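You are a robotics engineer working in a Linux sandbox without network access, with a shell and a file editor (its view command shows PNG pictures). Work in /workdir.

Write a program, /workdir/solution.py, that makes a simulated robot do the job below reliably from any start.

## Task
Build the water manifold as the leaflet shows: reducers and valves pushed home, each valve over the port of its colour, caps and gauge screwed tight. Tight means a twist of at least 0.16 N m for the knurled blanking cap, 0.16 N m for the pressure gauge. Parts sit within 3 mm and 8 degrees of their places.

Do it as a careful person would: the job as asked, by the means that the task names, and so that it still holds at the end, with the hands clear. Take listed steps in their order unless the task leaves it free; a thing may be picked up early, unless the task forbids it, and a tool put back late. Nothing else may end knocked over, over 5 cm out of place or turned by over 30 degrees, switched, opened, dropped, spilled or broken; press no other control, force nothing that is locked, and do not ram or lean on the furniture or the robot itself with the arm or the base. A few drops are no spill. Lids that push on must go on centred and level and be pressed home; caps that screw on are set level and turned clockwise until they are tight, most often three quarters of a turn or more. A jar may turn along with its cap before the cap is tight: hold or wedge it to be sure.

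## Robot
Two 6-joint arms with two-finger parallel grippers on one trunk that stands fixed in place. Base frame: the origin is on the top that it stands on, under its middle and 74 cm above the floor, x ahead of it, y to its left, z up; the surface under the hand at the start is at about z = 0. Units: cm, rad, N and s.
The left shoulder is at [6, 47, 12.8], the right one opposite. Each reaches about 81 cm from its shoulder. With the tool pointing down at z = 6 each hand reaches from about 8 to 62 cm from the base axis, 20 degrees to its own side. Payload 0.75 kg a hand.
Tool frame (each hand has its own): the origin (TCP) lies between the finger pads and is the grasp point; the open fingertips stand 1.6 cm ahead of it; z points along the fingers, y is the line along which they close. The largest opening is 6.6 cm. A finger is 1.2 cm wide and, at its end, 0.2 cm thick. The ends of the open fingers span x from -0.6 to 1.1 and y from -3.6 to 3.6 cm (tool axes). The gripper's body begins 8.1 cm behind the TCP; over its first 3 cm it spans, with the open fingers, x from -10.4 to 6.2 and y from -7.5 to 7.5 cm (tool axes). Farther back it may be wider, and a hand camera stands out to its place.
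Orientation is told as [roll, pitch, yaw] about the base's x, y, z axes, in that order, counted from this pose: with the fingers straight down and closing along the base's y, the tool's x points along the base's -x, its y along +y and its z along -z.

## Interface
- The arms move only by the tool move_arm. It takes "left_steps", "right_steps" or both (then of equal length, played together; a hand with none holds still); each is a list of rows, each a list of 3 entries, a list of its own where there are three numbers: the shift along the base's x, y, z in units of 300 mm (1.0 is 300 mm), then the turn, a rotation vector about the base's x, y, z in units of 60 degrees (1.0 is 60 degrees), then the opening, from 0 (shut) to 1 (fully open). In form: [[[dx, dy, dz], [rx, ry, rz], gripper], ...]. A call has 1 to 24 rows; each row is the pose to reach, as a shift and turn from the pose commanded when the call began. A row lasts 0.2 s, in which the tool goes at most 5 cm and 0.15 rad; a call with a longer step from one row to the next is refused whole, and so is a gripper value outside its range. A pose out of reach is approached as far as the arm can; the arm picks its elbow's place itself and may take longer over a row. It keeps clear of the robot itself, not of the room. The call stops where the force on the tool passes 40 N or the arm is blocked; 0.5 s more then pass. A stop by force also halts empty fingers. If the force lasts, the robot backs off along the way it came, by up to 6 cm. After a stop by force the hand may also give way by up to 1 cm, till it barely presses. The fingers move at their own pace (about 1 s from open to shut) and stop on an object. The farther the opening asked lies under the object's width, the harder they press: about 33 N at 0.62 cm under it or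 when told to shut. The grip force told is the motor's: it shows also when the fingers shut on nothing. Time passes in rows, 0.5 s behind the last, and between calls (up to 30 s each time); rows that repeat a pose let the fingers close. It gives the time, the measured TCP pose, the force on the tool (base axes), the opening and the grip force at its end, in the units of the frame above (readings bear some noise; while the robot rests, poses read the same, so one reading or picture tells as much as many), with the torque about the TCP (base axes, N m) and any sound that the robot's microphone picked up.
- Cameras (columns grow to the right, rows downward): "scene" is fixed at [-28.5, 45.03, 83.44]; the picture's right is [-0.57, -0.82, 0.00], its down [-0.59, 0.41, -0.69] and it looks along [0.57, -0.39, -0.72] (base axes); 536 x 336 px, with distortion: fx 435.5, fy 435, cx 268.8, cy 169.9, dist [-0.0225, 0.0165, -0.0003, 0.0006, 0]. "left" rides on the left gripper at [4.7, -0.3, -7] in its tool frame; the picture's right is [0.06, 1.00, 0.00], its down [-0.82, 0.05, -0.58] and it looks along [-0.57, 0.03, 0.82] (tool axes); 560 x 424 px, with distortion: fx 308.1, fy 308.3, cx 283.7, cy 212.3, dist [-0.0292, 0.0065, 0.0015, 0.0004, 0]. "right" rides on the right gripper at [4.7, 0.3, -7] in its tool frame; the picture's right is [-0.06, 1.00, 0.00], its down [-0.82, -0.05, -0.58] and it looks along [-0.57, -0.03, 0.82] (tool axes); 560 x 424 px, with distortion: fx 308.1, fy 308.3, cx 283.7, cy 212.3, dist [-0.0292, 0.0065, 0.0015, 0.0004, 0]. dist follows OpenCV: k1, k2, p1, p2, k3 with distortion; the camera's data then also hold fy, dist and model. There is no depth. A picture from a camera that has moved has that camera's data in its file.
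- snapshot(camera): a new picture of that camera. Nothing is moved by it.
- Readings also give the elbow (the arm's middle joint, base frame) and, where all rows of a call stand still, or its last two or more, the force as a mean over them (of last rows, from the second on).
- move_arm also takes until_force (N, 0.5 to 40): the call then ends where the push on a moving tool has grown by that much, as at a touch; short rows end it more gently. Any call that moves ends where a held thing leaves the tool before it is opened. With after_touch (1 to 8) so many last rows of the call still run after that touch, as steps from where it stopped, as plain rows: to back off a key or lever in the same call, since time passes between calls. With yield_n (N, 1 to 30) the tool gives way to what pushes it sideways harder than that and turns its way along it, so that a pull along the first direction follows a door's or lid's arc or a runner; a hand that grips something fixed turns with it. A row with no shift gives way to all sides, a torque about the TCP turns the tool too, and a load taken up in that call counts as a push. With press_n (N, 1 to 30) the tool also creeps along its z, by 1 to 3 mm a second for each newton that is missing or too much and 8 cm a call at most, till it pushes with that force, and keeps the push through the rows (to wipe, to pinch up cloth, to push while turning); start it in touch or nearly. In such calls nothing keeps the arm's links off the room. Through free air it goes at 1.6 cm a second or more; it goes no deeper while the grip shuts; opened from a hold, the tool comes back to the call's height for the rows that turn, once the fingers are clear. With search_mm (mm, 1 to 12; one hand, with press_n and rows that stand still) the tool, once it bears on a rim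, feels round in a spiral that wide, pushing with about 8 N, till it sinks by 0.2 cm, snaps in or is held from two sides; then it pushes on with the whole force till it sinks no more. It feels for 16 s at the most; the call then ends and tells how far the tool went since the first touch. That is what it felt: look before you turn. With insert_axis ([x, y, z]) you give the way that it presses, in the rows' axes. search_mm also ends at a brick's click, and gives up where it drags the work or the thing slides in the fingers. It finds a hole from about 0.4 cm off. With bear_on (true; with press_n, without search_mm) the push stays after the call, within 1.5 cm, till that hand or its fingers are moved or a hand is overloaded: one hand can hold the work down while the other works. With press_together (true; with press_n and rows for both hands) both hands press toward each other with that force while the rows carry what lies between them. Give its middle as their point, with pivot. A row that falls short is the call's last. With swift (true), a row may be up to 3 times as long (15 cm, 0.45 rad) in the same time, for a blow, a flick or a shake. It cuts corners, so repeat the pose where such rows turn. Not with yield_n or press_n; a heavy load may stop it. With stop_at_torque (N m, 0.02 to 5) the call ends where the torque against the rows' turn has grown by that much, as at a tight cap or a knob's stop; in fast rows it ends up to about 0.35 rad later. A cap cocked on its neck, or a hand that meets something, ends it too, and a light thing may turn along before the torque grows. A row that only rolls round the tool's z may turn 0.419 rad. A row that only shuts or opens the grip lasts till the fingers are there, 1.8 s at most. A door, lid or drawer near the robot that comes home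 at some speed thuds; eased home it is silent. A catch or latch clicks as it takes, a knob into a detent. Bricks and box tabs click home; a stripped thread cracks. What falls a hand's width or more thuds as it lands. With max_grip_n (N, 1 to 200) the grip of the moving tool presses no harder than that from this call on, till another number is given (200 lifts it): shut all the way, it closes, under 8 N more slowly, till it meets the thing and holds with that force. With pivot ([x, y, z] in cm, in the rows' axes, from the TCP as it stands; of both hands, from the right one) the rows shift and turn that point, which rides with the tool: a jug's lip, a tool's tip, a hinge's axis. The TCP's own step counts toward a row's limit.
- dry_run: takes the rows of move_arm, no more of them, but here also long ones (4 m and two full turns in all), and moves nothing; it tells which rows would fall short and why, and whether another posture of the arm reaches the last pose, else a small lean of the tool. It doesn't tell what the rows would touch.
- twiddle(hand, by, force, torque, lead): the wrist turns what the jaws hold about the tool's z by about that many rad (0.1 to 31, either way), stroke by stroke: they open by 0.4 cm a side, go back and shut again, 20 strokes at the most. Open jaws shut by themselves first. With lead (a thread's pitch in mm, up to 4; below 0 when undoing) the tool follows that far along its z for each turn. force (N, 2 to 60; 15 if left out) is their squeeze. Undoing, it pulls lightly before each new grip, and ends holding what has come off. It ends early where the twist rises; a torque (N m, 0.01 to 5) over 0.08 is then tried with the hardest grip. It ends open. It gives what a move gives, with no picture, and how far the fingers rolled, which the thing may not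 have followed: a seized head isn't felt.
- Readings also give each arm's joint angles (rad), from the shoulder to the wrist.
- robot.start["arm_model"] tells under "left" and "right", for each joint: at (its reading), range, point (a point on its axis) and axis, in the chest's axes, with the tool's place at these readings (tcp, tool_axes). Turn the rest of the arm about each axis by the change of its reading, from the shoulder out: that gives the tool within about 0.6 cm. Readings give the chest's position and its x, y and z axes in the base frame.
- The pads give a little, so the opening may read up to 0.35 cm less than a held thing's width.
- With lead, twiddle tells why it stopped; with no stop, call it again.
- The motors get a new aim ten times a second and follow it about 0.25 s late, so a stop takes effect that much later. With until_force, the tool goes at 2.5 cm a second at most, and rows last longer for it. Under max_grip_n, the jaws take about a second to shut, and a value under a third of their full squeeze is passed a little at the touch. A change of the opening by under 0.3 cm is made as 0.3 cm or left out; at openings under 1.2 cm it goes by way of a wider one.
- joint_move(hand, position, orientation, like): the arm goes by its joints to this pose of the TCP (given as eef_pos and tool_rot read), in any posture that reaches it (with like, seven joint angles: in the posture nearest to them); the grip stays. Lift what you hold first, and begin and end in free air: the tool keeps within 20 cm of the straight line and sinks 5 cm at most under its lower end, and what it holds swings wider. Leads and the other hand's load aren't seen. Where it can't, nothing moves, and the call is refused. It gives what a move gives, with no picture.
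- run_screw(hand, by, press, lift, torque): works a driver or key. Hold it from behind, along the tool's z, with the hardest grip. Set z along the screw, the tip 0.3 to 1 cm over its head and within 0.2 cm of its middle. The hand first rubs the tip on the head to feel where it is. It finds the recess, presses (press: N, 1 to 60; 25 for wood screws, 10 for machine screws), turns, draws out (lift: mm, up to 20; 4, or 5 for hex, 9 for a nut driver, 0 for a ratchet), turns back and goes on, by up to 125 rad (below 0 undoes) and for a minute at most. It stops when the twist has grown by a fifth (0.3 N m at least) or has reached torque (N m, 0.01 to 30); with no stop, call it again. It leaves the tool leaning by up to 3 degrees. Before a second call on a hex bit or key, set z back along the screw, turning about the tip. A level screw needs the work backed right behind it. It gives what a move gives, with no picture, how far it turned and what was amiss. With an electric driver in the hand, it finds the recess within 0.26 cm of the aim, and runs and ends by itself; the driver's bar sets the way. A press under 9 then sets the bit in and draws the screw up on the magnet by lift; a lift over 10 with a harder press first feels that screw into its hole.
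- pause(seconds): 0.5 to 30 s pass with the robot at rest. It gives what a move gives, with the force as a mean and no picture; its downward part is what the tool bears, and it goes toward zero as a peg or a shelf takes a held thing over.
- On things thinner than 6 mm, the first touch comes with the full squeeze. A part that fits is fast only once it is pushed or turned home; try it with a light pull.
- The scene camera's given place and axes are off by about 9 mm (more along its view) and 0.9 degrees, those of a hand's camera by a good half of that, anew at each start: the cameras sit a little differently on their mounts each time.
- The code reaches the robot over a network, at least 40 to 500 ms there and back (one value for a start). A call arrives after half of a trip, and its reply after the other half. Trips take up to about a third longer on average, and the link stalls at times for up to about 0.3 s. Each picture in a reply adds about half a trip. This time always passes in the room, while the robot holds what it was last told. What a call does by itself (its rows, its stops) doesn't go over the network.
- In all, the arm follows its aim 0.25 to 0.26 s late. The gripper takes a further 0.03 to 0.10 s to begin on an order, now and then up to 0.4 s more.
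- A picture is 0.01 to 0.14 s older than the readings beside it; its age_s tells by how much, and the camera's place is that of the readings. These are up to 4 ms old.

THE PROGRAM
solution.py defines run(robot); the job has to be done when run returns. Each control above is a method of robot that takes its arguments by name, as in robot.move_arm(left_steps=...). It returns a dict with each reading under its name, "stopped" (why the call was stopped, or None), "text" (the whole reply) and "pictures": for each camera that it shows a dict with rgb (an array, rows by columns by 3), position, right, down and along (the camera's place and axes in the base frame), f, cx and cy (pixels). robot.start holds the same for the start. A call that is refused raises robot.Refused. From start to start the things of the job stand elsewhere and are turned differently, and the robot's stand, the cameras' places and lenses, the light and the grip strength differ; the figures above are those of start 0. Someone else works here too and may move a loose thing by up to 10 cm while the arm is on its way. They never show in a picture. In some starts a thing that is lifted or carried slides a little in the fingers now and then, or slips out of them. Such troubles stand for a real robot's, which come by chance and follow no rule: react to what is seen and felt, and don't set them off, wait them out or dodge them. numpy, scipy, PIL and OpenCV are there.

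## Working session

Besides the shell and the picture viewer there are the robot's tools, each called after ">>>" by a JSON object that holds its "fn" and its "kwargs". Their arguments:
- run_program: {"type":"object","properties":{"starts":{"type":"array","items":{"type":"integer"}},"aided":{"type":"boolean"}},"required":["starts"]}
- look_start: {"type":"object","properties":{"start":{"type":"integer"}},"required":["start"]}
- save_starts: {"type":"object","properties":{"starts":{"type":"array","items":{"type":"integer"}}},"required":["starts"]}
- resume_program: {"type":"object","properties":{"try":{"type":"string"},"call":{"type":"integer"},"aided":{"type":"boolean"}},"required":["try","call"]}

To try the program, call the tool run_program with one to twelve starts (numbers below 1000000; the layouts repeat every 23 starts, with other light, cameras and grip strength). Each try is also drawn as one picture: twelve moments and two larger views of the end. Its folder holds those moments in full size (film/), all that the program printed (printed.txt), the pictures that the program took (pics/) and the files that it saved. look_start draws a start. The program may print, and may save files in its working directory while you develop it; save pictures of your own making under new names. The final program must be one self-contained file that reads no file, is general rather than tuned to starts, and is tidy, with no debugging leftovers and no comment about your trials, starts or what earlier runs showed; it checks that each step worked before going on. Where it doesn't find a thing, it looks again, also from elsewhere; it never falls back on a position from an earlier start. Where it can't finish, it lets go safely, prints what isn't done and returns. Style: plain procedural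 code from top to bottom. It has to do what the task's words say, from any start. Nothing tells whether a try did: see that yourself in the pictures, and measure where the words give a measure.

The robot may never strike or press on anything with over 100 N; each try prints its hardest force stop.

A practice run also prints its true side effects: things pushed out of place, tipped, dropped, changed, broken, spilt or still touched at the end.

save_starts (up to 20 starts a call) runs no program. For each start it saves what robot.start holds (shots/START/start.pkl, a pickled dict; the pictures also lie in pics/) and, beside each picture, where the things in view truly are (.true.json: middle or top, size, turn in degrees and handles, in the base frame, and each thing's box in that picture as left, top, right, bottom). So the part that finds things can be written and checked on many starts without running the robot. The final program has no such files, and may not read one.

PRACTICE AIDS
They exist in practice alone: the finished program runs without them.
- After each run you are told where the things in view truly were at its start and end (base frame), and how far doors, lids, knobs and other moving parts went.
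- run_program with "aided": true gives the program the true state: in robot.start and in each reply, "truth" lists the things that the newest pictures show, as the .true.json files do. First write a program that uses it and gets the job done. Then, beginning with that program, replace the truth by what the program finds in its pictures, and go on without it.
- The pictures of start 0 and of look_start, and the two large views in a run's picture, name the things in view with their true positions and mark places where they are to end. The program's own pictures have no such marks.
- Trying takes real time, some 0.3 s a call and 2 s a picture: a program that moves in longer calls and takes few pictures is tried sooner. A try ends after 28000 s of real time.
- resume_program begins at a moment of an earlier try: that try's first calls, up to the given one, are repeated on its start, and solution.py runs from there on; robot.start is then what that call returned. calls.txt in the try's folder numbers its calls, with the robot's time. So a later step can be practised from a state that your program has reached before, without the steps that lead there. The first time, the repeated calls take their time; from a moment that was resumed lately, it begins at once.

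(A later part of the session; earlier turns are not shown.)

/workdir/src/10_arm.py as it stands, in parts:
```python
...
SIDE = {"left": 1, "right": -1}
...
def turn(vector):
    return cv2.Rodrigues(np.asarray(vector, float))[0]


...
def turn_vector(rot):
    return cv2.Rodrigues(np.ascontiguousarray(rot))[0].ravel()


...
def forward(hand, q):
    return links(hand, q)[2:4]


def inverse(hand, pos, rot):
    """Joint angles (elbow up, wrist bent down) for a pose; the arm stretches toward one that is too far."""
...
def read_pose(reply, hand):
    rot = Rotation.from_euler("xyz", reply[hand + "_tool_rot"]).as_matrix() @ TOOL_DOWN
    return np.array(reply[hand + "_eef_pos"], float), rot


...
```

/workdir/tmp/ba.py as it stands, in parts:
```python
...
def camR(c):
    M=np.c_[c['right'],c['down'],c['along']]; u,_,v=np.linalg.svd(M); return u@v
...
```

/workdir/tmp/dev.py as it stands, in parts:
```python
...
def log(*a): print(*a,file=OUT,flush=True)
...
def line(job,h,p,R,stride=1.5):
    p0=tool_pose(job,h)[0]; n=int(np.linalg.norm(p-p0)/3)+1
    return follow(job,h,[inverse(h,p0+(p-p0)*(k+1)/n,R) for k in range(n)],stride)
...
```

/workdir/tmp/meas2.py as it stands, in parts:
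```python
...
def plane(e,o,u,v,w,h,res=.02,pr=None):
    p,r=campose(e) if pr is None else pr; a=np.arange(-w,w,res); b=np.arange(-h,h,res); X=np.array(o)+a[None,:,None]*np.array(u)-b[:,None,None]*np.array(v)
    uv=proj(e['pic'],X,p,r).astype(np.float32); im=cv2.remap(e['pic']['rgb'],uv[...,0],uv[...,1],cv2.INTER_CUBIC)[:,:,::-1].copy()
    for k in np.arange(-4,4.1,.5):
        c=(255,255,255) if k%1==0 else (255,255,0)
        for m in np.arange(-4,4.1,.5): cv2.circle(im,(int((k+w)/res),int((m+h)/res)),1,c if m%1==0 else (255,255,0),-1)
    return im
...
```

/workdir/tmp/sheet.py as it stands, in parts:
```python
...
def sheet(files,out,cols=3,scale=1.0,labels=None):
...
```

```bash
cd /workdir && cat tmp/dev.py && cat tmp/t.py && cat tmp/ba.py && cat tmp/meas.py && cat tmp/sheet.py
```

```text
# ---- dev helpers
import pickle,time
T0=time.time()
np.set_printoptions(suppress=True,linewidth=200,precision=2)
OUT=open('out.txt','a')
def log(*a): print(*a,file=OUT,flush=True)
def mkjob(robot):
    return dict(robot=robot,reply=robot.start,left=dict(offset=np.radians([-2.1,-0.22,0.28,4.16,1.48,-3.6]),grip=robot.start['left_grip_width']/6.6),right=dict(offset=np.radians([0.16,0.13,-0.25,-0.71,0.25,0.08]),grip=robot.start['right_grip_width']/6.6))
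def goto(job,h,p,R,tol=None):
    q=inverse(h,np.array(p,float),R)
    if joints_for(h,p,R) is None: log('marginal',h,p,q)
    ok=follow(job,h,[q])
    if not ok: log('STOP',job['reply']['stopped'])
    if tol: st(job,h,p,R,tol)
def st(job,h,p,R,tol):
    p=np.array(p,float); s=''
    for i in range(8):
        a,Q=tool_pose(job,h); s+=' %s'%((a-p)*10).round(1)
        if np.linalg.norm((a-p)*[1,1,.5])<tol: break
        nudge(job,h,inverse(h,p,R))
    log('  settle',s)
def grip(job,h,w,n=1,**kw):
    job[h]['grip']=w/6.6; r=send(job,h,[row(job,h)]*n,**kw); log('  grip',w,r[h+'_grip_width'],r[h+'_grip_force'])
def show(job,h,tag,name=None,text=False):
    r=job['reply']; p,R=tool_pose(job,h)
    log(tag,'t',r['clock'],'real',int(time.time()-T0),'tcp',p,'z',R[:,2].round(3),'F',r[h+'_contact_force'],'M',r[h+'_moment'],'w',r[h+'_grip_width'],r['stopped'] or '',{k:v for k,v in r.items() if not k.startswith(('left','right','chest')) and k not in('text','pictures','truth','clock','stopped','arm_model')})
    if name:
        s=job['robot'].snapshot(camera=h)
        log('     ',[(t['centre'],t['yaw'],t['tilt']) for t in s.get('truth',[]) if name in t['name'] and np.linalg.norm(np.array(t['centre'])-p)<10])
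def frame(z,x):
    z=unit(z); x=unit(np.array(x)-z*(z@x)); return np.c_[x,np.cross(z,x),z]
def roll(job,h,by,step=.4,down=0,**kw):
    q=joints(job,h)-job[h]['offset']-joint_lag(job,h); z=forward(h,q)[1][:,2]
    n=int(np.ceil(abs(by)/step))
    return send(job,h,[row(job,h,z*down*(k+1)/n,z*by*(k+1)/n) for k in range(n)],**kw)
def tr(job,h,name,near=None):
    s=job['robot'].snapshot(camera=h); p=tool_pose(job,h)[0] if near is None else near
    T=sorted([t for t in s['truth'] if name in t['name']],key=lambda t:np.linalg.norm(np.array(t['centre'])-p))
    log('     truth',[(t['centre'],t['yaw'],t['tilt']) for t in T[:1]]); return T[0]
def line(job,h,p,R,stride=1.5):
    p0=tool_pose(job,h)[0]; n=int(np.linalg.norm(p-p0)/3)+1
    return follow(job,h,[inverse(h,p0+(p-p0)*(k+1)/n,R) for k in range(n)],stride)
def ho(X,H,az,tilt):
    t=turn_z(np.radians(az))@np.array([0,-SIDE[X],0.]); al=np.radians(tilt); a=t*np.sin(al)+UP*np.cos(al); zx=t*np.cos(al)-UP*np.sin(al)
    return frame(zx,a),a
def last(job): return job['reply']['text'].split('\n')[-1]
VIEWS=[(30,44,26,-8,20),(40,28,25,-60,10),(27,9,25,-10,14),(20,16,21,-71,0),(25,18,30,-116,16),(22,9,28,160,20),(19,26,28,-175,15)]
def vpose(h,v):
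    s=SIDE[h]; return np.array([v[0],s*v[1],v[2]],float),turn_z(np.radians(s*v[3]))@turn_y(np.radians(v[4]))@TOOL_DOWN
def run(robot):
    job=mkjob(robot); D=TOOL_DOWN; REC=[]; T={}
    for h in SIDE: job[h]['offset']=np.zeros(6)
    def snap(h,tag):
        s=robot.snapshot(camera=h); c=dict(s['pictures'][h]); c['rgb']=cv2.imencode('.png',c['rgb'])[1]
        REC.append(dict(h=h,tag=tag,pic=c,r={k:v for k,v in job['reply'].items() if k.startswith(h) or k=='clock'},truth=s['truth']))
        for t in s['truth']:
            if tag=='survey': T[(t['name'],tuple(t['centre']))]=t
    for h in SIDE: goto(job,h,*vpose(h,VIEWS[0]))
    for h in SIDE:
        for v in VIEWS:
            if v is not VIEWS[0]: goto(job,h,*vpose(h,v))
            snap(h,'survey')
        goto(job,h,[22,34*SIDE[h],24],D)
    log('survey done',job['reply']['clock'],time.time()-T0)
    for h in SIDE:
        P=[t for t in T.values() if any(k in t['name'] for k in('valve','reducer','cap','gauge')) and (t['centre'][1]>0)==(h=='left') and abs(t['centre'][1])<58]
        for t in sorted(P,key=lambda t:t['centre'][0]):
            c=np.array(t['centre']); yaw=t['yaw']-(90 if 'valve' in t['name'] else 0); a=turn_z(np.radians(yaw))[:,0]
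            out=unit((c-shoulder(h))*[1,1,0]); q=None
            if t['tilt']<45: a=-out
            for lean in (0,10,20,30):
              for sg in (1,-1):
                z=unit(-UP+np.tan(np.radians(lean))*out); R=frame(z,sg*a); p=np.r_[c[:2],2]-9.5*z
                q=joints_for(h,p,R)
                if q is not None: break
              if q is not None: break
            if q is None: continue
            q0=joints(job,h); m=(q0+q)/2; m[1]-=.15
            if not follow(job,h,[m,q]): log('STOP',job['reply']['stopped'])
            snap(h,t['name'])
        goto(job,h,[22,34*SIDE[h],24],D)
    log('done',job['reply']['clock'],time.time()-T0)
    pickle.dump(REC,open('rec.pkl','wb'))
import sys,pickle,cv2,numpy as np
from scipy.spatial.transform import Rotation as Rot
from scipy.optimize import least_squares
from scipy.sparse import lil_matrix
def Kd(c): return np.array([[c['f'],0,c['cx']],[0,c['fy'],c['cy']],[0,0,1]]),np.array(c['dist'],float)
def camR(c):
    M=np.c_[c['right'],c['down'],c['along']]; u,_,v=np.linalg.svd(M); return u@v
def proj(c,X,p=None,R=None):
    p=c['position'] if p is None else p; R=camR(c) if R is None else R
    x=(X-p)@R; z=np.maximum(x[...,2],1e-3); a,b=x[...,0]/z,x[...,1]/z; k1,k2,p1,p2,k3=c['dist']; r=np.minimum(a*a+b*b,4); g=1+k1*r+k2*r*r
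    return np.stack([c['f']*(a*g+2*p1*a*b+p2*(r+2*a*a))+c['cx'],c['fy']*(b*g+p1*(r+2*b*b)+2*p2*a*b)+c['cy']],-1)
def norm(c,uv): K,d=Kd(c); return cv2.undistortPoints(np.array(uv,float).reshape(-1,1,2),K,d).reshape(-1,2)
def ortho(c,z=0,box=(0,56,-45,45),res=0.07,p=None,R=None):
    xs=np.arange(box[0],box[1],res); ys=np.arange(box[2],box[3],res)
    X=np.stack(np.broadcast_arrays(xs[:,None],ys[None,:],z),-1).astype(float)
    uv=proj(c,X,p,R).astype(np.float32)
    return cv2.remap(c['rgb'],uv[...,0],uv[...,1],cv2.INTER_CUBIC),uv,X
def run(L):
    sift=cv2.SIFT_create(3000,contrastThreshold=0.008,edgeThreshold=12); F=[]
    for e in L:
        c=e['pic']; im,uv,X=ortho(c)
        g=cv2.cvtColor(im,cv2.COLOR_RGB2GRAY)
        dark=cv2.dilate((cv2.blur(c['rgb'].max(2),(9,9))<55).astype(np.uint8),np.ones((15,15))); dark[:6]=1;dark[-6:]=1;dark[:,:6]=1;dark[:,-6:]=1
        m=cv2.remap(1-dark,uv[...,0],uv[...,1],cv2.INTER_NEAREST)*(np.linalg.norm(X-c['position'],axis=2)<48)
        k,d=sift.detectAndCompute(cv2.GaussianBlur(g,(0,0),1.0),(m*255).astype(np.uint8))
        pt=np.array([q.pt for q in k]); 
        U=np.c_[[cv2.remap(uv[...,i],pt[None,:,0].astype(np.float32),pt[None,:,1].astype(np.float32),cv2.INTER_LINEAR)[0] for i in (0,1)]].T
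        F.append((pt,d,U,np.array([q.angle for q in k])))
    bf=cv2.BFMatcher(); M=[]
    for i in range(len(L)):
        for j in range(i):
            m=[a for a,b in bf.knnMatch(F[i][1],F[j][1],k=2) if a.distance<0.8*b.distance and np.linalg.norm(F[i][0][a.queryIdx]-F[j][0][a.trainIdx])<110 and abs((F[i][3][a.queryIdx]-F[j][3][a.trainIdx]+180)%360-180)<25]
            if len(m)<14: continue
            a=np.array([q.queryIdx for q in m]); b=np.array([q.trainIdx for q in m])
            H,inl=cv2.findHomography(F[i][0][a],F[j][0][b],cv2.RANSAC,12.0)
            if H is None or inl.sum()<12: continue
            inl=inl[:,0]>0
            M+= [(i,j,*norm(L[i]['pic'],F[i][2][x])[0],*norm(L[j]['pic'],F[j][2][y])[0]) for x,y in list(zip(a[inl],b[inl]))[:120]]
    return np.array(M)
if __name__=='__main__':
    L=pickle.load(open(sys.argv[1],'rb')); M=run(L); np.save(sys.argv[1]+'.m.npy',M); print(len(M),np.bincount(M[:,:2].astype(int).ravel()))
from ba2 import *
from kin import *
from lib0 import pose
np.set_printoptions(suppress=True,linewidth=200,precision=3)
CAL={'left':([-2.1,-0.22,0.28,4.16,1.48,-0.88],[-0.04,0,-0.58],[-0.41,-0.17,2.83]),'right':([0.16,0.13,-0.25,-0.71,0.25,1.74],[-0.91,-0.04,0.86],[-0.21,-0.44,-1.66])}
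def campose(e):
    h=e['h']; dq,t,w=CAL[h]; tp,tR=pose(e['r'],h); p,Q=fk(h,ik(h,tp,tR)+np.radians(dq))
    return p+Q@(np.array([4.7,-.27*SIDE[h],-7])+t), Q@Rot.from_rotvec(np.radians(w)).as_matrix()@tR.T@camR(e['pic'])
L=pickle.load(open('../runs/005_start0/log.pkl','rb')); P,R=pickle.load(open('../runs/005_start0/log.pkl.pose2','rb'))
L7=pickle.load(open('../runs/007_start0/log.pkl','rb'))
def edges(img,uv,n,reach):
    t=np.arange(-reach-1,reach+1.01,.5); g=(uv[:,None]+t[None,:,None]*n[:,None]).astype(np.float32)
    pr=cv2.remap(img,g[...,0],g[...,1],cv2.INTER_LINEAR); s=np.linalg.norm(pr[:,2:]-pr[:,:-2],axis=2); t=t[1:-1]
    w=s*np.exp(-.5*(t/reach)**2); k=np.clip(w.argmax(1),1,len(t)-2); i=np.arange(len(k))
    a,b,c=s[i,k-1],s[i,k],s[i,k+1]; d=np.clip(.5*(a-c)/np.minimum(a-2*b+c,-1e-6),-1,1)
    good=(b>6)&(pr.max(2).min(1)>45)&(uv>3).all(1)&(uv<[556,420]).all(1)
    return t[k]+.5*d,good
def fit(model,x0,views,reaches=(6,4,3,2,2)):
    x=np.array(x0,float); IM=[cv2.GaussianBlur(c['rgb'].astype(np.float32),(0,0),.7) for c,_,_ in views]
    for reach in reaches:
        obs=[]
        for (c,p,r),img in zip(views,IM):
            X,T=model(x,p); uv=proj(c,X,p,r); t=proj(c,X+.01*T,p,r)-uv; n=np.c_[t[:,1],-t[:,0]]; n/=np.linalg.norm(n,axis=1)[:,None]+1e-9
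            d,g=edges(img,uv,n,reach); g&=(X-p)@r[:,2]>3; obs.append((uv+d[:,None]*n,n,g))
        f=lambda x: np.concatenate([((proj(c,model(x,p)[0],p,r)-u)*n).sum(1)[g] for (c,p,r),(u,n,g) in zip(views,obs)]+[(x-x0)*.1])
        s=least_squares(f,x,loss='cauchy',f_scale=reach/4); x=s.x
    return x,np.median(abs(s.fun)),len(s.fun)
A=np.linspace(0,2*np.pi,40,endpoint=False)
def circ(x,p): return np.c_[x[0]+x[3]*np.cos(A),x[1]+x[3]*np.sin(A),0*A+x[2]],np.c_[-np.sin(A),np.cos(A),0*A]
def rect(x,p):
    s=np.linspace(-.8,.8,8); o=np.ones(8); z=0*s
    X=np.r_[np.c_[o,s,z],np.c_[-o,s,z],np.c_[s,o,z],np.c_[s,-o,z]]*[x[3]/2,x[4]/2,1]; T=np.repeat([[0,1,0],[0,1,0],[1,0,0],[1,0,0]],8,0)
    return X@Rz(x[5]).T+x[:3],T@Rz(x[5]).T
V=[(e['pic'],p,r) for e,p,r in zip(L,P,R)]
if __name__=='__main__':
    from sheet import sheet
    sheet([mosaic(L,P,R,z,(22,35,-23,21),.05)[:,:,::-1] for z in (1.2,4.6,5.2,5.8,6.4,7,7.6,8.2)],'a.png',2,1,[1.2,4.6,5.2,5.8,6.4,7,7.6,8.2])
import sys,cv2,numpy as np
def sheet(files,out,cols=3,scale=1.0,labels=None):
    ims=[]
    for i,f in enumerate(files):
        im=cv2.imread(f) if isinstance(f,str) else f
        if scale!=1: im=cv2.resize(im,None,fx=scale,fy=scale,interpolation=cv2.INTER_CUBIC if scale>1 else cv2.INTER_AREA)
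        im=im.copy()
        l=labels[i] if labels else (f if isinstance(f,str) else str(i))
        cv2.putText(im,str(l)[-40:],(4,14),0,0.45,(0,0,0),3);cv2.putText(im,str(l)[-40:],(4,14),0,0.45,(255,255,255),1)
        ims.append(im)
    h=max(i.shape[0] for i in ims);w=max(i.shape[1] for i in ims)
    rows=(len(ims)+cols-1)//cols
    S=np.zeros((rows*h,cols*w,3),np.uint8)
    for i,im in enumerate(ims):
        S[i//cols*h:i//cols*h+im.shape[0],i%cols*w:i%cols*w+im.shape[1]]=im
    cv2.imwrite(out,S)
if __name__=='__main__':
    sheet(sys.argv[4:],sys.argv[1],int(sys.argv[2]),float(sys.argv[3]))
```

```bash
cd /workdir && cat > tmp/d.py <<'E'
import pickle,cv2,numpy as np,sys
np.set_printoptions(suppress=True,linewidth=200,precision=2)
def load(s):
    L=pickle.load(open(f'/workdir/runs/022_start{s}/rec.pkl','rb'))
    for e in L: e['pic']['rgb']=cv2.imdecode(e['pic']['rgb'],1)
    return L
STARTS=[1,3,5,11,15,18,21]
E
cd tmp && python3 -c "
from d import *
from sheet import sheet
L=load(3)
print(L[0]['pic'].keys(), L[0]['r'].keys()); print(L[0]['truth'][0])
sheet([e['pic']['rgb'][::-1,::-1,::-1] for e in L[:14]],'a.png',4,.7,[e['h']+str(i) for i,e in enumerate(L[:14])])
"
```

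```text
dict_keys(['position', 'right', 'down', 'along', 'f', 'cx', 'cy', 'fy', 'dist', 'model', 'age_s', 'rgb']) dict_keys(['clock', 'left_eef_pos', 'left_tool_rot', 'left_contact_force', 'left_moment', 'left_grip_width', 'left_grip_force', 'left_joint angles', 'left_elbow'])
{'name': 'copper reducer', 'centre': [16.2, -7.2, 1.1], 'size': [2.2, 2.2, 7.4], 'yaw': -150.0, 'tilt': 90, 'foot_top_z': [0.0, 2.2]}
```

View /workdir/tmp/a.png

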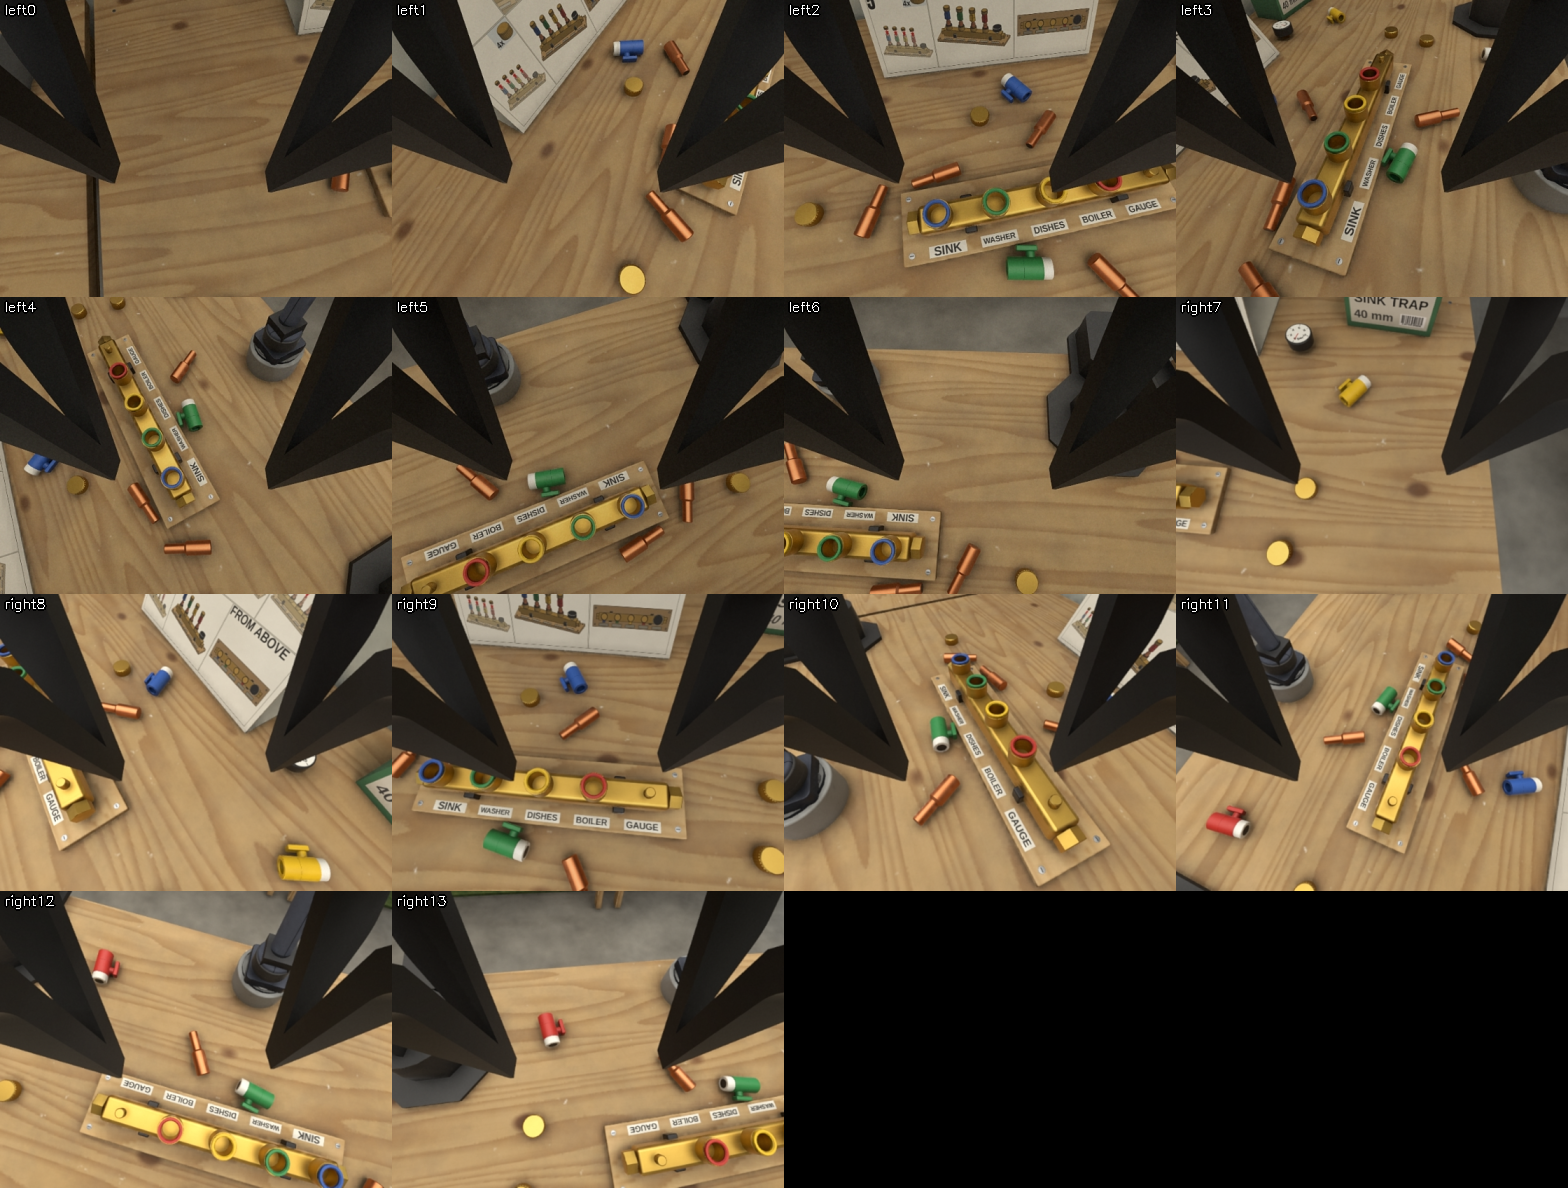

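```bash
cd /workdir/tmp && python3 -c "
from d import *
exec(open('../src/10_arm.py').read())
from ba import camR
np.set_printoptions(precision=3)
for s in (3,5):
  L=load(s)
  for e in L[:16:2]:
    h=e['h']; p,R=read_pose(e['r'],h); c=e['pic']; q=np.delete(e['r'][h+'_joint angles'],2); p2,R2=forward(h,q)
    print(h,R.T@(c['position']-p),np.degrees(turn_vector(R.T@camR(c))),p2-p,np.degrees(turn_vector(R2@R.T)),c['age_s'])
print({k:v for k,v in c.items() if k!='rgb'},e['r'])
for s in STARTS:
  L=load(s); print(s,[np.median(np.concatenate([e['pic']['rgb'][:130].reshape(-1,3) for e in L if e['h']==h]),0) for h in SIDE],[np.median(e['pic']['rgb'][:130,:,1]) for e in L[:14]])
"
```

```text
left [ 4.737 -0.394 -7.034] [-28.149 -26.577  83.608] [-0.012 -0.025  0.021] [-0.047 -0.026 -0.003] 0.053
left [ 4.722 -0.379 -7.08 ] [-28.109 -26.59   83.622] [-0.009 -0.032 -0.01 ] [-0.112  0.051 -0.019] 0.044
left [ 4.655 -0.274 -7.061] [-28.163 -26.399  83.678] [-0.002  0.044 -0.016] [ 0.031  0.032 -0.035] 0.045
left [ 4.719 -0.191 -7.049] [-27.974 -26.357  83.66 ] [ 0.011 -0.025  0.012] [-0.009 -0.089 -0.065] 0.025
right [ 4.765  0.352 -7.007] [-26.775 -28.626  90.198] [-0.043  0.04   0.028] [-0.026  0.065  0.146] 0.04
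right [ 4.761  0.337 -6.995] [-26.81  -28.66   90.259] [ 0.015  0.003 -0.025] [ 0.016  0.033 -0.016] 0.03
right [ 4.689  0.284 -7.007] [-26.874 -28.435  90.245] [ 0.024 -0.002 -0.016] [-0.033 -0.022  0.045] 0.054
left [ 4.796 -0.301 -7.072] [-27.928 -26.543  83.719] [ 0.026  0.008 -0.057] [-0.008 -0.073 -0.133] 0.047
left [ 4.686 -0.241 -7.078] [-28.147 -26.35   83.636] [-0.018  0.021 -0.003] [ 0.082  0.012 -0.015] 0.028
left [ 4.643 -0.308 -7.059] [-28.068 -26.468  83.512] [ 0.018 -0.001 -0.034] [-0.023  0.126 -0.082] 0.039
left [ 4.798 -0.167 -7.038] [-27.924 -26.431  83.686] [-0.018  0.007  0.02 ] [ 0.096 -0.034 -0.19 ] 0.043
left [ 4.819 -0.336 -7.007] [-28.021 -26.429  83.619] [ 0.021 -0.007  0.027] [-0.027 -0.116 -0.009] 0.027
right [ 4.729  0.234 -6.99 ] [-26.813 -28.539  90.286] [ 0.012 -0.031 -0.044] [-0.115  0.084 -0.082] 0.052
right [ 4.755  0.247 -6.982] [-26.948 -28.599  90.211] [-0.012 -0.041 -0.011] [-0.019  0.033  0.08 ] 0.043
right [ 4.705  0.345 -7.   ] [-26.819 -28.593  90.282] [0.066 0.011 0.013] [ 0.093 -0.107 -0.009] 0.046
left [ 4.82  -0.277 -7.042] [-28.018 -26.518  83.658] [ 0.008 -0.007  0.029] [-0.052  0.011 -0.068] 0.046
{'position': array([ 8.85, 24.06, 18.65]), 'right': array([ 0.658, -0.753,  0.006]), 'down': array([-0.617, -0.535,  0.577]), 'along': array([-0.431, -0.383, -0.817]), 'f': 308.1, 'cx': 283.7, 'cy': 212.3, 'fy': 308.3, 'dist': array([-0.029,  0.006,  0.002,  0.   ,  0.   ]), 'model': 'radial', 'age_s': 0.046} {'clock': 58.8, 'left_eef_pos': [5.23, 20.84, 11.62], 'left_tool_rot': [0.007, -0.002, -2.482], 'left_contact_force': [-0.2, 7.8, -3.3], 'left_moment': [-0.4, -0.14, 0.01], 'left_grip_width': 6.6, 'left_grip_force': 0.1, 'left_joint angles': [1.602, -0.248, 0.0, 2.22, -0.003, 1.162, -0.88], 'left_elbow': [6.01, 48.61, 43.33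], "left joints allow a turn about the tool's z of": [2.094, -3.84]}
1 [array([165., 133.,  88.]), array([169., 130.,  82.])] [np.float64(144.0), np.float64(126.0), np.float64(129.0), np.float64(151.0), np.float64(144.0), np.float64(143.0), np.float64(153.0), np.float64(139.0), np.float64(127.0), np.float64(135.0), np.float64(140.0), np.float64(133.0), np.float64(131.0), np.float64(133.0)]
3 [array([135., 107.,  71.]), array([171., 138.,  95.])] [np.float64(113.0), np.float64(114.0), np.float64(115.0), np.float64(110.0), np.float64(115.0), np.float64(104.0), np.float64(115.0), np.float64(132.0), np.float64(150.0), np.float64(127.0), np.float64(145.0), np.float64(144.0), np.float64(149.0), np.float64(148.0)]
5 [array([137., 101.,  65.]), array([143., 108.,  70.])] [np.float64(115.0), np.float64(93.0), np.float64(119.0), np.float64(107.0), np.float64(104.0), np.float64(111.0), np.float64(115.0), np.float64(105.0), np.float64(114.0), np.float64(113.0), np.float64(102.0), np.float64(119.0), np.float64(109.0), np.float64(112.0)]
11 [array([188., 151., 105.]), array([174., 132.,  88.])] [np.float64(158.0), np.float64(133.0), np.float64(156.0), np.float64(163.0), np.float64(143.0), np.float64(162.0), np.float64(152.0), np.float64(150.0), np.float64(133.0), np.float64(137.0), np.float64(128.0), np.float64(163.0), np.float64(126.0), np.float64(140.0)]
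15 [array([129.,  98.,  62.]), array([165., 129.,  85.])] [np.float64(117.0), np.float64(104.0), np.float64(98.0), np.float64(106.0), np.float64(101.0), np.float64(104.0), np.float64(108.0), np.float64(127.0), np.float64(138.0), np.float64(125.0), np.float64(128.0), np.float64(134.0), np.float64(140.0), np.float64(124.0)]
18 [array([124., 103.,  72.]), array([148., 123.,  87.])] [np.float64(120.0), np.float64(100.0), np.float64(113.0), np.float64(103.0), np.float64(109.0), np.float64(106.0), np.float64(108.0), np.float64(114.0), np.float64(147.0), np.float64(127.0), np.float64(125.0), np.float64(122.0), np.float64(132.0), np.float64(126.0)]
21 [array([169., 135.,  94.]), array([181., 142., 101.])] [np.float64(162.0), np.float64(137.0), np.float64(151.0), np.float64(146.0), np.float64(140.0), np.float64(142.0), np.float64(144.0), np.float64(155.0), np.float64(155.0), np.float64(142.0), np.float64(133.0), np.float64(137.0), np.float64(148.0), np.float64(139.0)]
```

```bash
cd /workdir/tmp && python3 -c "
from d import *
exec(open('../src/10_arm.py').read())
from ba import camR
np.set_printoptions(precision=3)
for s in range(0,40,5):
  r=pickle.load(open(f'../shots/{s}/start.pkl','rb')); o=[]
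  for h in SIDE:
    p,R=read_pose(r,h); c=r['pictures'][h]; o+=[R.T@(c['position']-p),np.degrees(turn_vector(R.T@camR(c))),c['f']]
  print(*o)
"; python3 -c "
from d import *
from sheet import sheet
L=load(3)
sheet([e['pic']['rgb'][::-1,::-1,::-1] for e in [L[2],L[10]]+L[15:27:3]],'a.png',3,1)
"
```

```text
[ 4.709 -0.185 -7.065] [-28.011 -26.439  83.61 ] 308.1 [ 4.715  0.252 -6.987] [-26.819 -28.474  90.225] 308.1
[ 4.625 -0.24  -7.046] [-28.056 -26.455  83.732] 308.1 [ 4.669  0.209 -7.005] [-26.872 -28.538  90.222] 308.1
[ 4.664 -0.374 -7.076] [-27.969 -26.523  83.644] 308.1 [ 4.777  0.25  -6.974] [-26.856 -28.588  90.281] 308.1
[ 4.795 -0.309 -7.034] [-28.019 -26.395  83.607] 308.1 [ 4.748  0.315 -7.015] [-26.733 -28.529  90.205] 308.1
[ 4.764 -0.221 -7.069] [-28.04  -26.439  83.647] 308.1 [ 4.668  0.315 -7.006] [-26.809 -28.474  90.182] 308.1
[ 4.795 -0.341 -7.056] [-28.135 -26.5    83.639] 308.1 [ 4.771  0.319 -7.005] [-26.92  -28.63   90.225] 308.1
[ 4.85  -0.33  -7.054] [-28.149 -26.359  83.632] 308.1 [ 4.747  0.349 -6.974] [-26.906 -28.528  90.21 ] 308.1
[ 4.705 -0.212 -7.075] [-28.111 -26.435  83.564] 308.1 [ 4.685  0.291 -6.994] [-26.871 -28.462  90.153] 308.1
```

View /workdir/tmp/a.png

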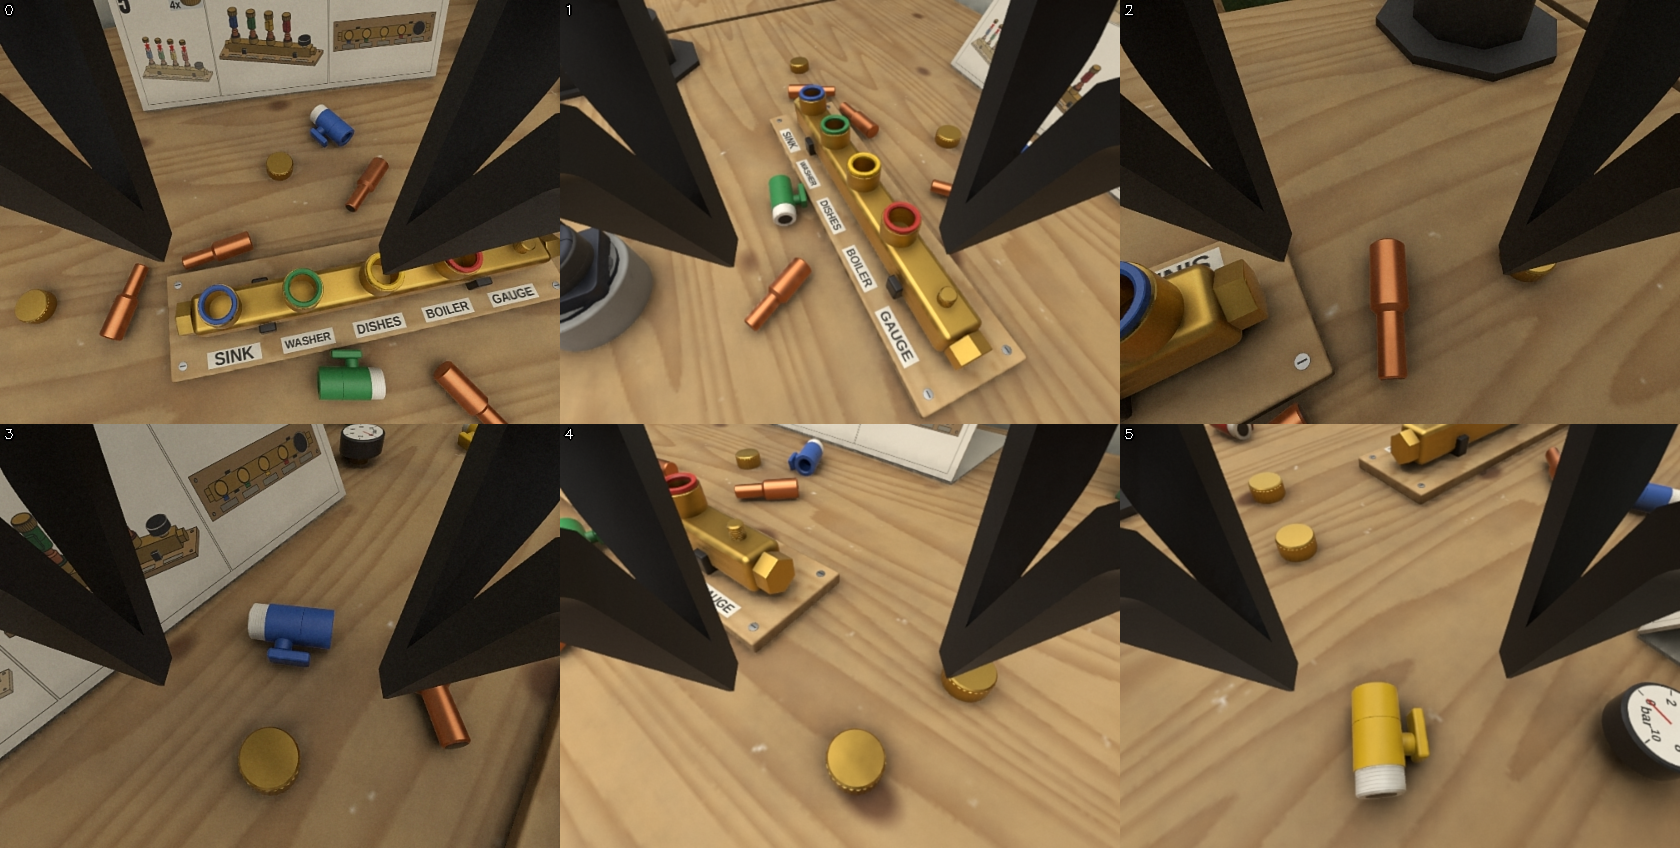

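```bash
cd /workdir && cat > src/20_camera.py <<'E'


# ---------------------------------------------------------------- cameras

WOOD = np.array([170.0, 134.0, 90.0])


def make_view(job, hand, picture):
    """A picture, colour-balanced on the bench's wood, with the readings and the camera's place on the tool."""
    pos, rot = read_pose(job["reply"], hand)
    u, _, v = np.linalg.svd(np.c_[picture["right"], picture["down"], picture["along"]])
    rgb = cv2.GaussianBlur(picture["rgb"].astype(np.float32), (0, 0), 0.6) + 1
    r, g, b = rgb[::4, ::4].reshape(-1, 3).T
    wood = (r > 1.1 * g) & (r < 1.5 * g) & (g > 1.25 * b) & (g < 1.75 * b) & (g > 60)
    if wood.sum() > 1500:
        job[hand]["gain"] = WOOD / np.median([r[wood], g[wood], b[wood]], axis=1)
    view = dict(hand=hand, rgb=rgb * job[hand]["gain"].astype(np.float32), reading=inverse(hand, pos, rot),
                seat=rot.T @ (picture["position"] - pos), seat_axes=rot.T @ u @ v,
                lens=np.array([[picture["f"], 0, picture["cx"]], [0, picture["fy"], picture["cy"]], [0, 0, 1]]),
                dist=np.array(picture["dist"], float))
    return place_camera(view, job[hand]["offset"], job[hand]["mount"])


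def place_camera(view, offset, mount):
    """Set the camera's true place from the joint offsets and the error of its mount."""
    pos, rot = view["tool"] = forward(view["hand"], view["reading"] + offset)
    view["eye"] = pos + rot @ (view["seat"] + mount[:3])
    view["axes"] = rot @ turn(mount[3:]) @ view["seat_axes"]
    return view


def look(job, hand):
    return make_view(job, hand, job["robot"].snapshot(camera=hand)["pictures"][hand])


def project(view, points):
    """Pixels of points in the base frame; those behind the camera land far outside the picture."""
    local = (points - view["eye"]) @ view["axes"]
    a, b = (np.clip(local[..., k] / np.maximum(local[..., 2], 1e-3), -3, 3) for k in (0, 1))
    k1, k2, p1, p2 = view["dist"][:4]
    r = a * a + b * b
    gain = 1 + k1 * r + k2 * r * r
    bent = np.stack([a * gain + 2 * p1 * a * b + p2 * (r + 2 * a * a),
                     b * gain + 2 * p2 * a * b + p1 * (r + 2 * b * b)], -1)
    return bent * np.diag(view["lens"])[:2] + view["lens"][:2, 2]


def on_level(view, pixels, height):
    """Where the rays through these pixels meet a level plane."""
    flat = cv2.undistortPoints(np.asarray(pixels, float).reshape(-1, 1, 2), view["lens"], view["dist"])[:, 0]
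    rays = np.c_[flat, np.ones(len(flat))] @ view["axes"].T
    return view["eye"] + rays * ((height - view["eye"][2]) / np.minimum(rays[:, 2], -0.05))[:, None]


def in_picture(view, pixels, margin=3):
    return np.all((pixels > margin) & (pixels < np.array(view["rgb"].shape[1::-1]) - 1 - margin), axis=-1)


def sample(image, pixels):
    grid = np.asarray(pixels, np.float32).reshape(len(pixels), -1, 2)
    values = cv2.remap(image, grid[..., 0], grid[..., 1], cv2.INTER_LINEAR)
    return values.reshape(pixels.shape[:-1] + image.shape[2:])
E
cat > tmp/off.py <<'E'
from d import *
import glob,time
from sheet import sheet
for f in sorted(glob.glob('/workdir/src/*.py')): exec(compile(open(f).read(),f,'exec'))
def newjob(): return {h:dict(offset=np.zeros(6),mount=np.zeros(6),gain=np.ones(3),grip=1.) for h in SIDE}
def views_of(job,L):
    V=[]
    for e in L:
        job['reply']=e['r']; V.append(make_view(job,e['h'],e['pic']))
    return V
def img(v): return np.clip(v['rgb'][:,:,::-1],0,255).astype(np.uint8).copy()
E
cd tmp && cat > c1.py <<'E'
from off import *
import matplotlib; matplotlib.use('Agg')
import matplotlib.pyplot as plt
fig,ax=plt.subplots(2,4,figsize=(20,10))
for s,a in zip(STARTS,ax.ravel()):
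    L=load(s); V=views_of(newjob(),L)
    P=np.concatenate([v['rgb'][::5,::5].reshape(-1,3) for v in V]); P=P[P.max(1)>60]
    a.scatter(np.log(P[:,0]/P[:,1]),np.log(P[:,1]/P[:,2]),c=np.clip(P/255,0,1),s=1); a.set_xlim(-1.6,1.8); a.set_ylim(-1,2.5); a.grid()
plt.tight_layout(); plt.savefig('a.png',dpi=80)
E
python3 c1.py
```

```text
Traceback (most recent call last):
  File "/workdir/tmp/c1.py", line 2, in <module>
    import matplotlib; matplotlib.use('Agg')
    ^^^^^^^^^^^^^^^^^
ModuleNotFoundError: No module named 'matplotlib'
```

View /workdir/tmp/a.png

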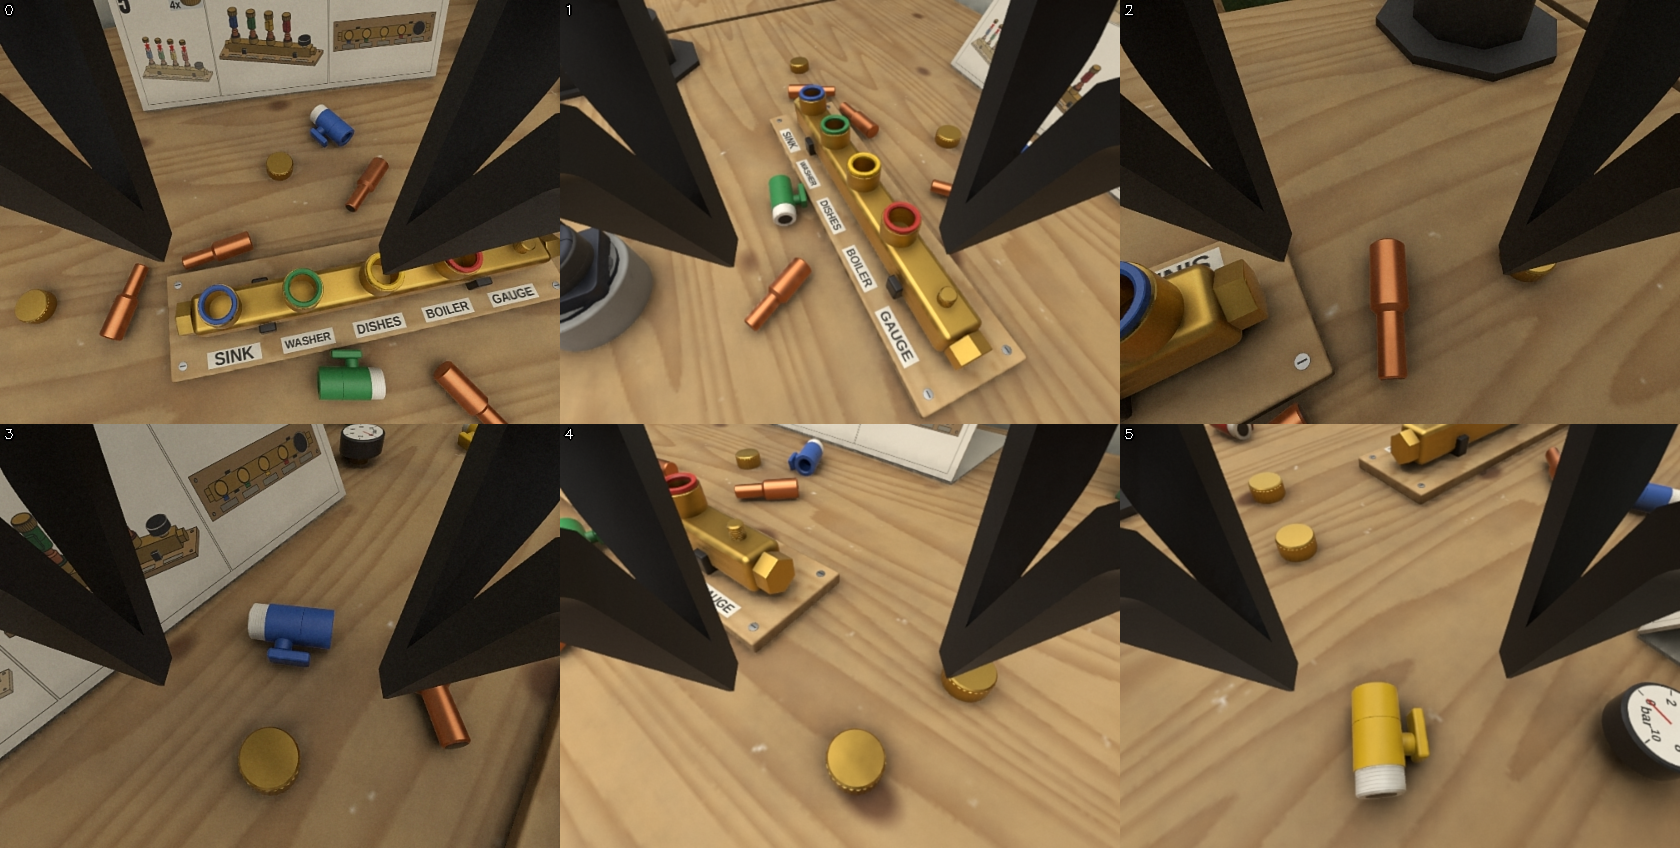

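```bash
cd /workdir/tmp && cat > c1.py <<'E'
from off import *
ims=[]
for s in STARTS[:6]:
    L=load(s); V=views_of(newjob(),L)
    P=np.concatenate([v['rgb'][::2,::2].reshape(-1,3) for v in V]); P=P[P.max(1)>55]
    a,b=np.log(P[:,0]/P[:,1]),np.log(P[:,1]/P[:,2]); x=np.clip((a+1.5)*140,0,479).astype(int); y=np.clip((2.2-b)*140,0,439).astype(int)
    n=np.zeros((440,480)); np.add.at(n,(y,x),1); c=np.zeros((440,480,3)); np.add.at(c,(y,x),P[:,::-1])
    k=np.clip(np.log(n+1)/np.log(12),0,1)[...,None]; im=np.clip(c/np.maximum(n,1)[...,None]*k+255*(1-k),0,255).astype(np.uint8)
    for t in np.arange(-1.5,2.3,.5):
        cv2.line(im,(int((t+1.5)*140),0),(int((t+1.5)*140),440),(200,200,200) if t else (0,0,0)); cv2.line(im,(0,int((2.2-t)*140)),(480,int((2.2-t)*140)),(200,200,200) if t else (0,0,0))
    ims.append(im)
sheet(ims,'a.png',3,1,STARTS)
E
python3 c1.py
```

```text
(no output)
```

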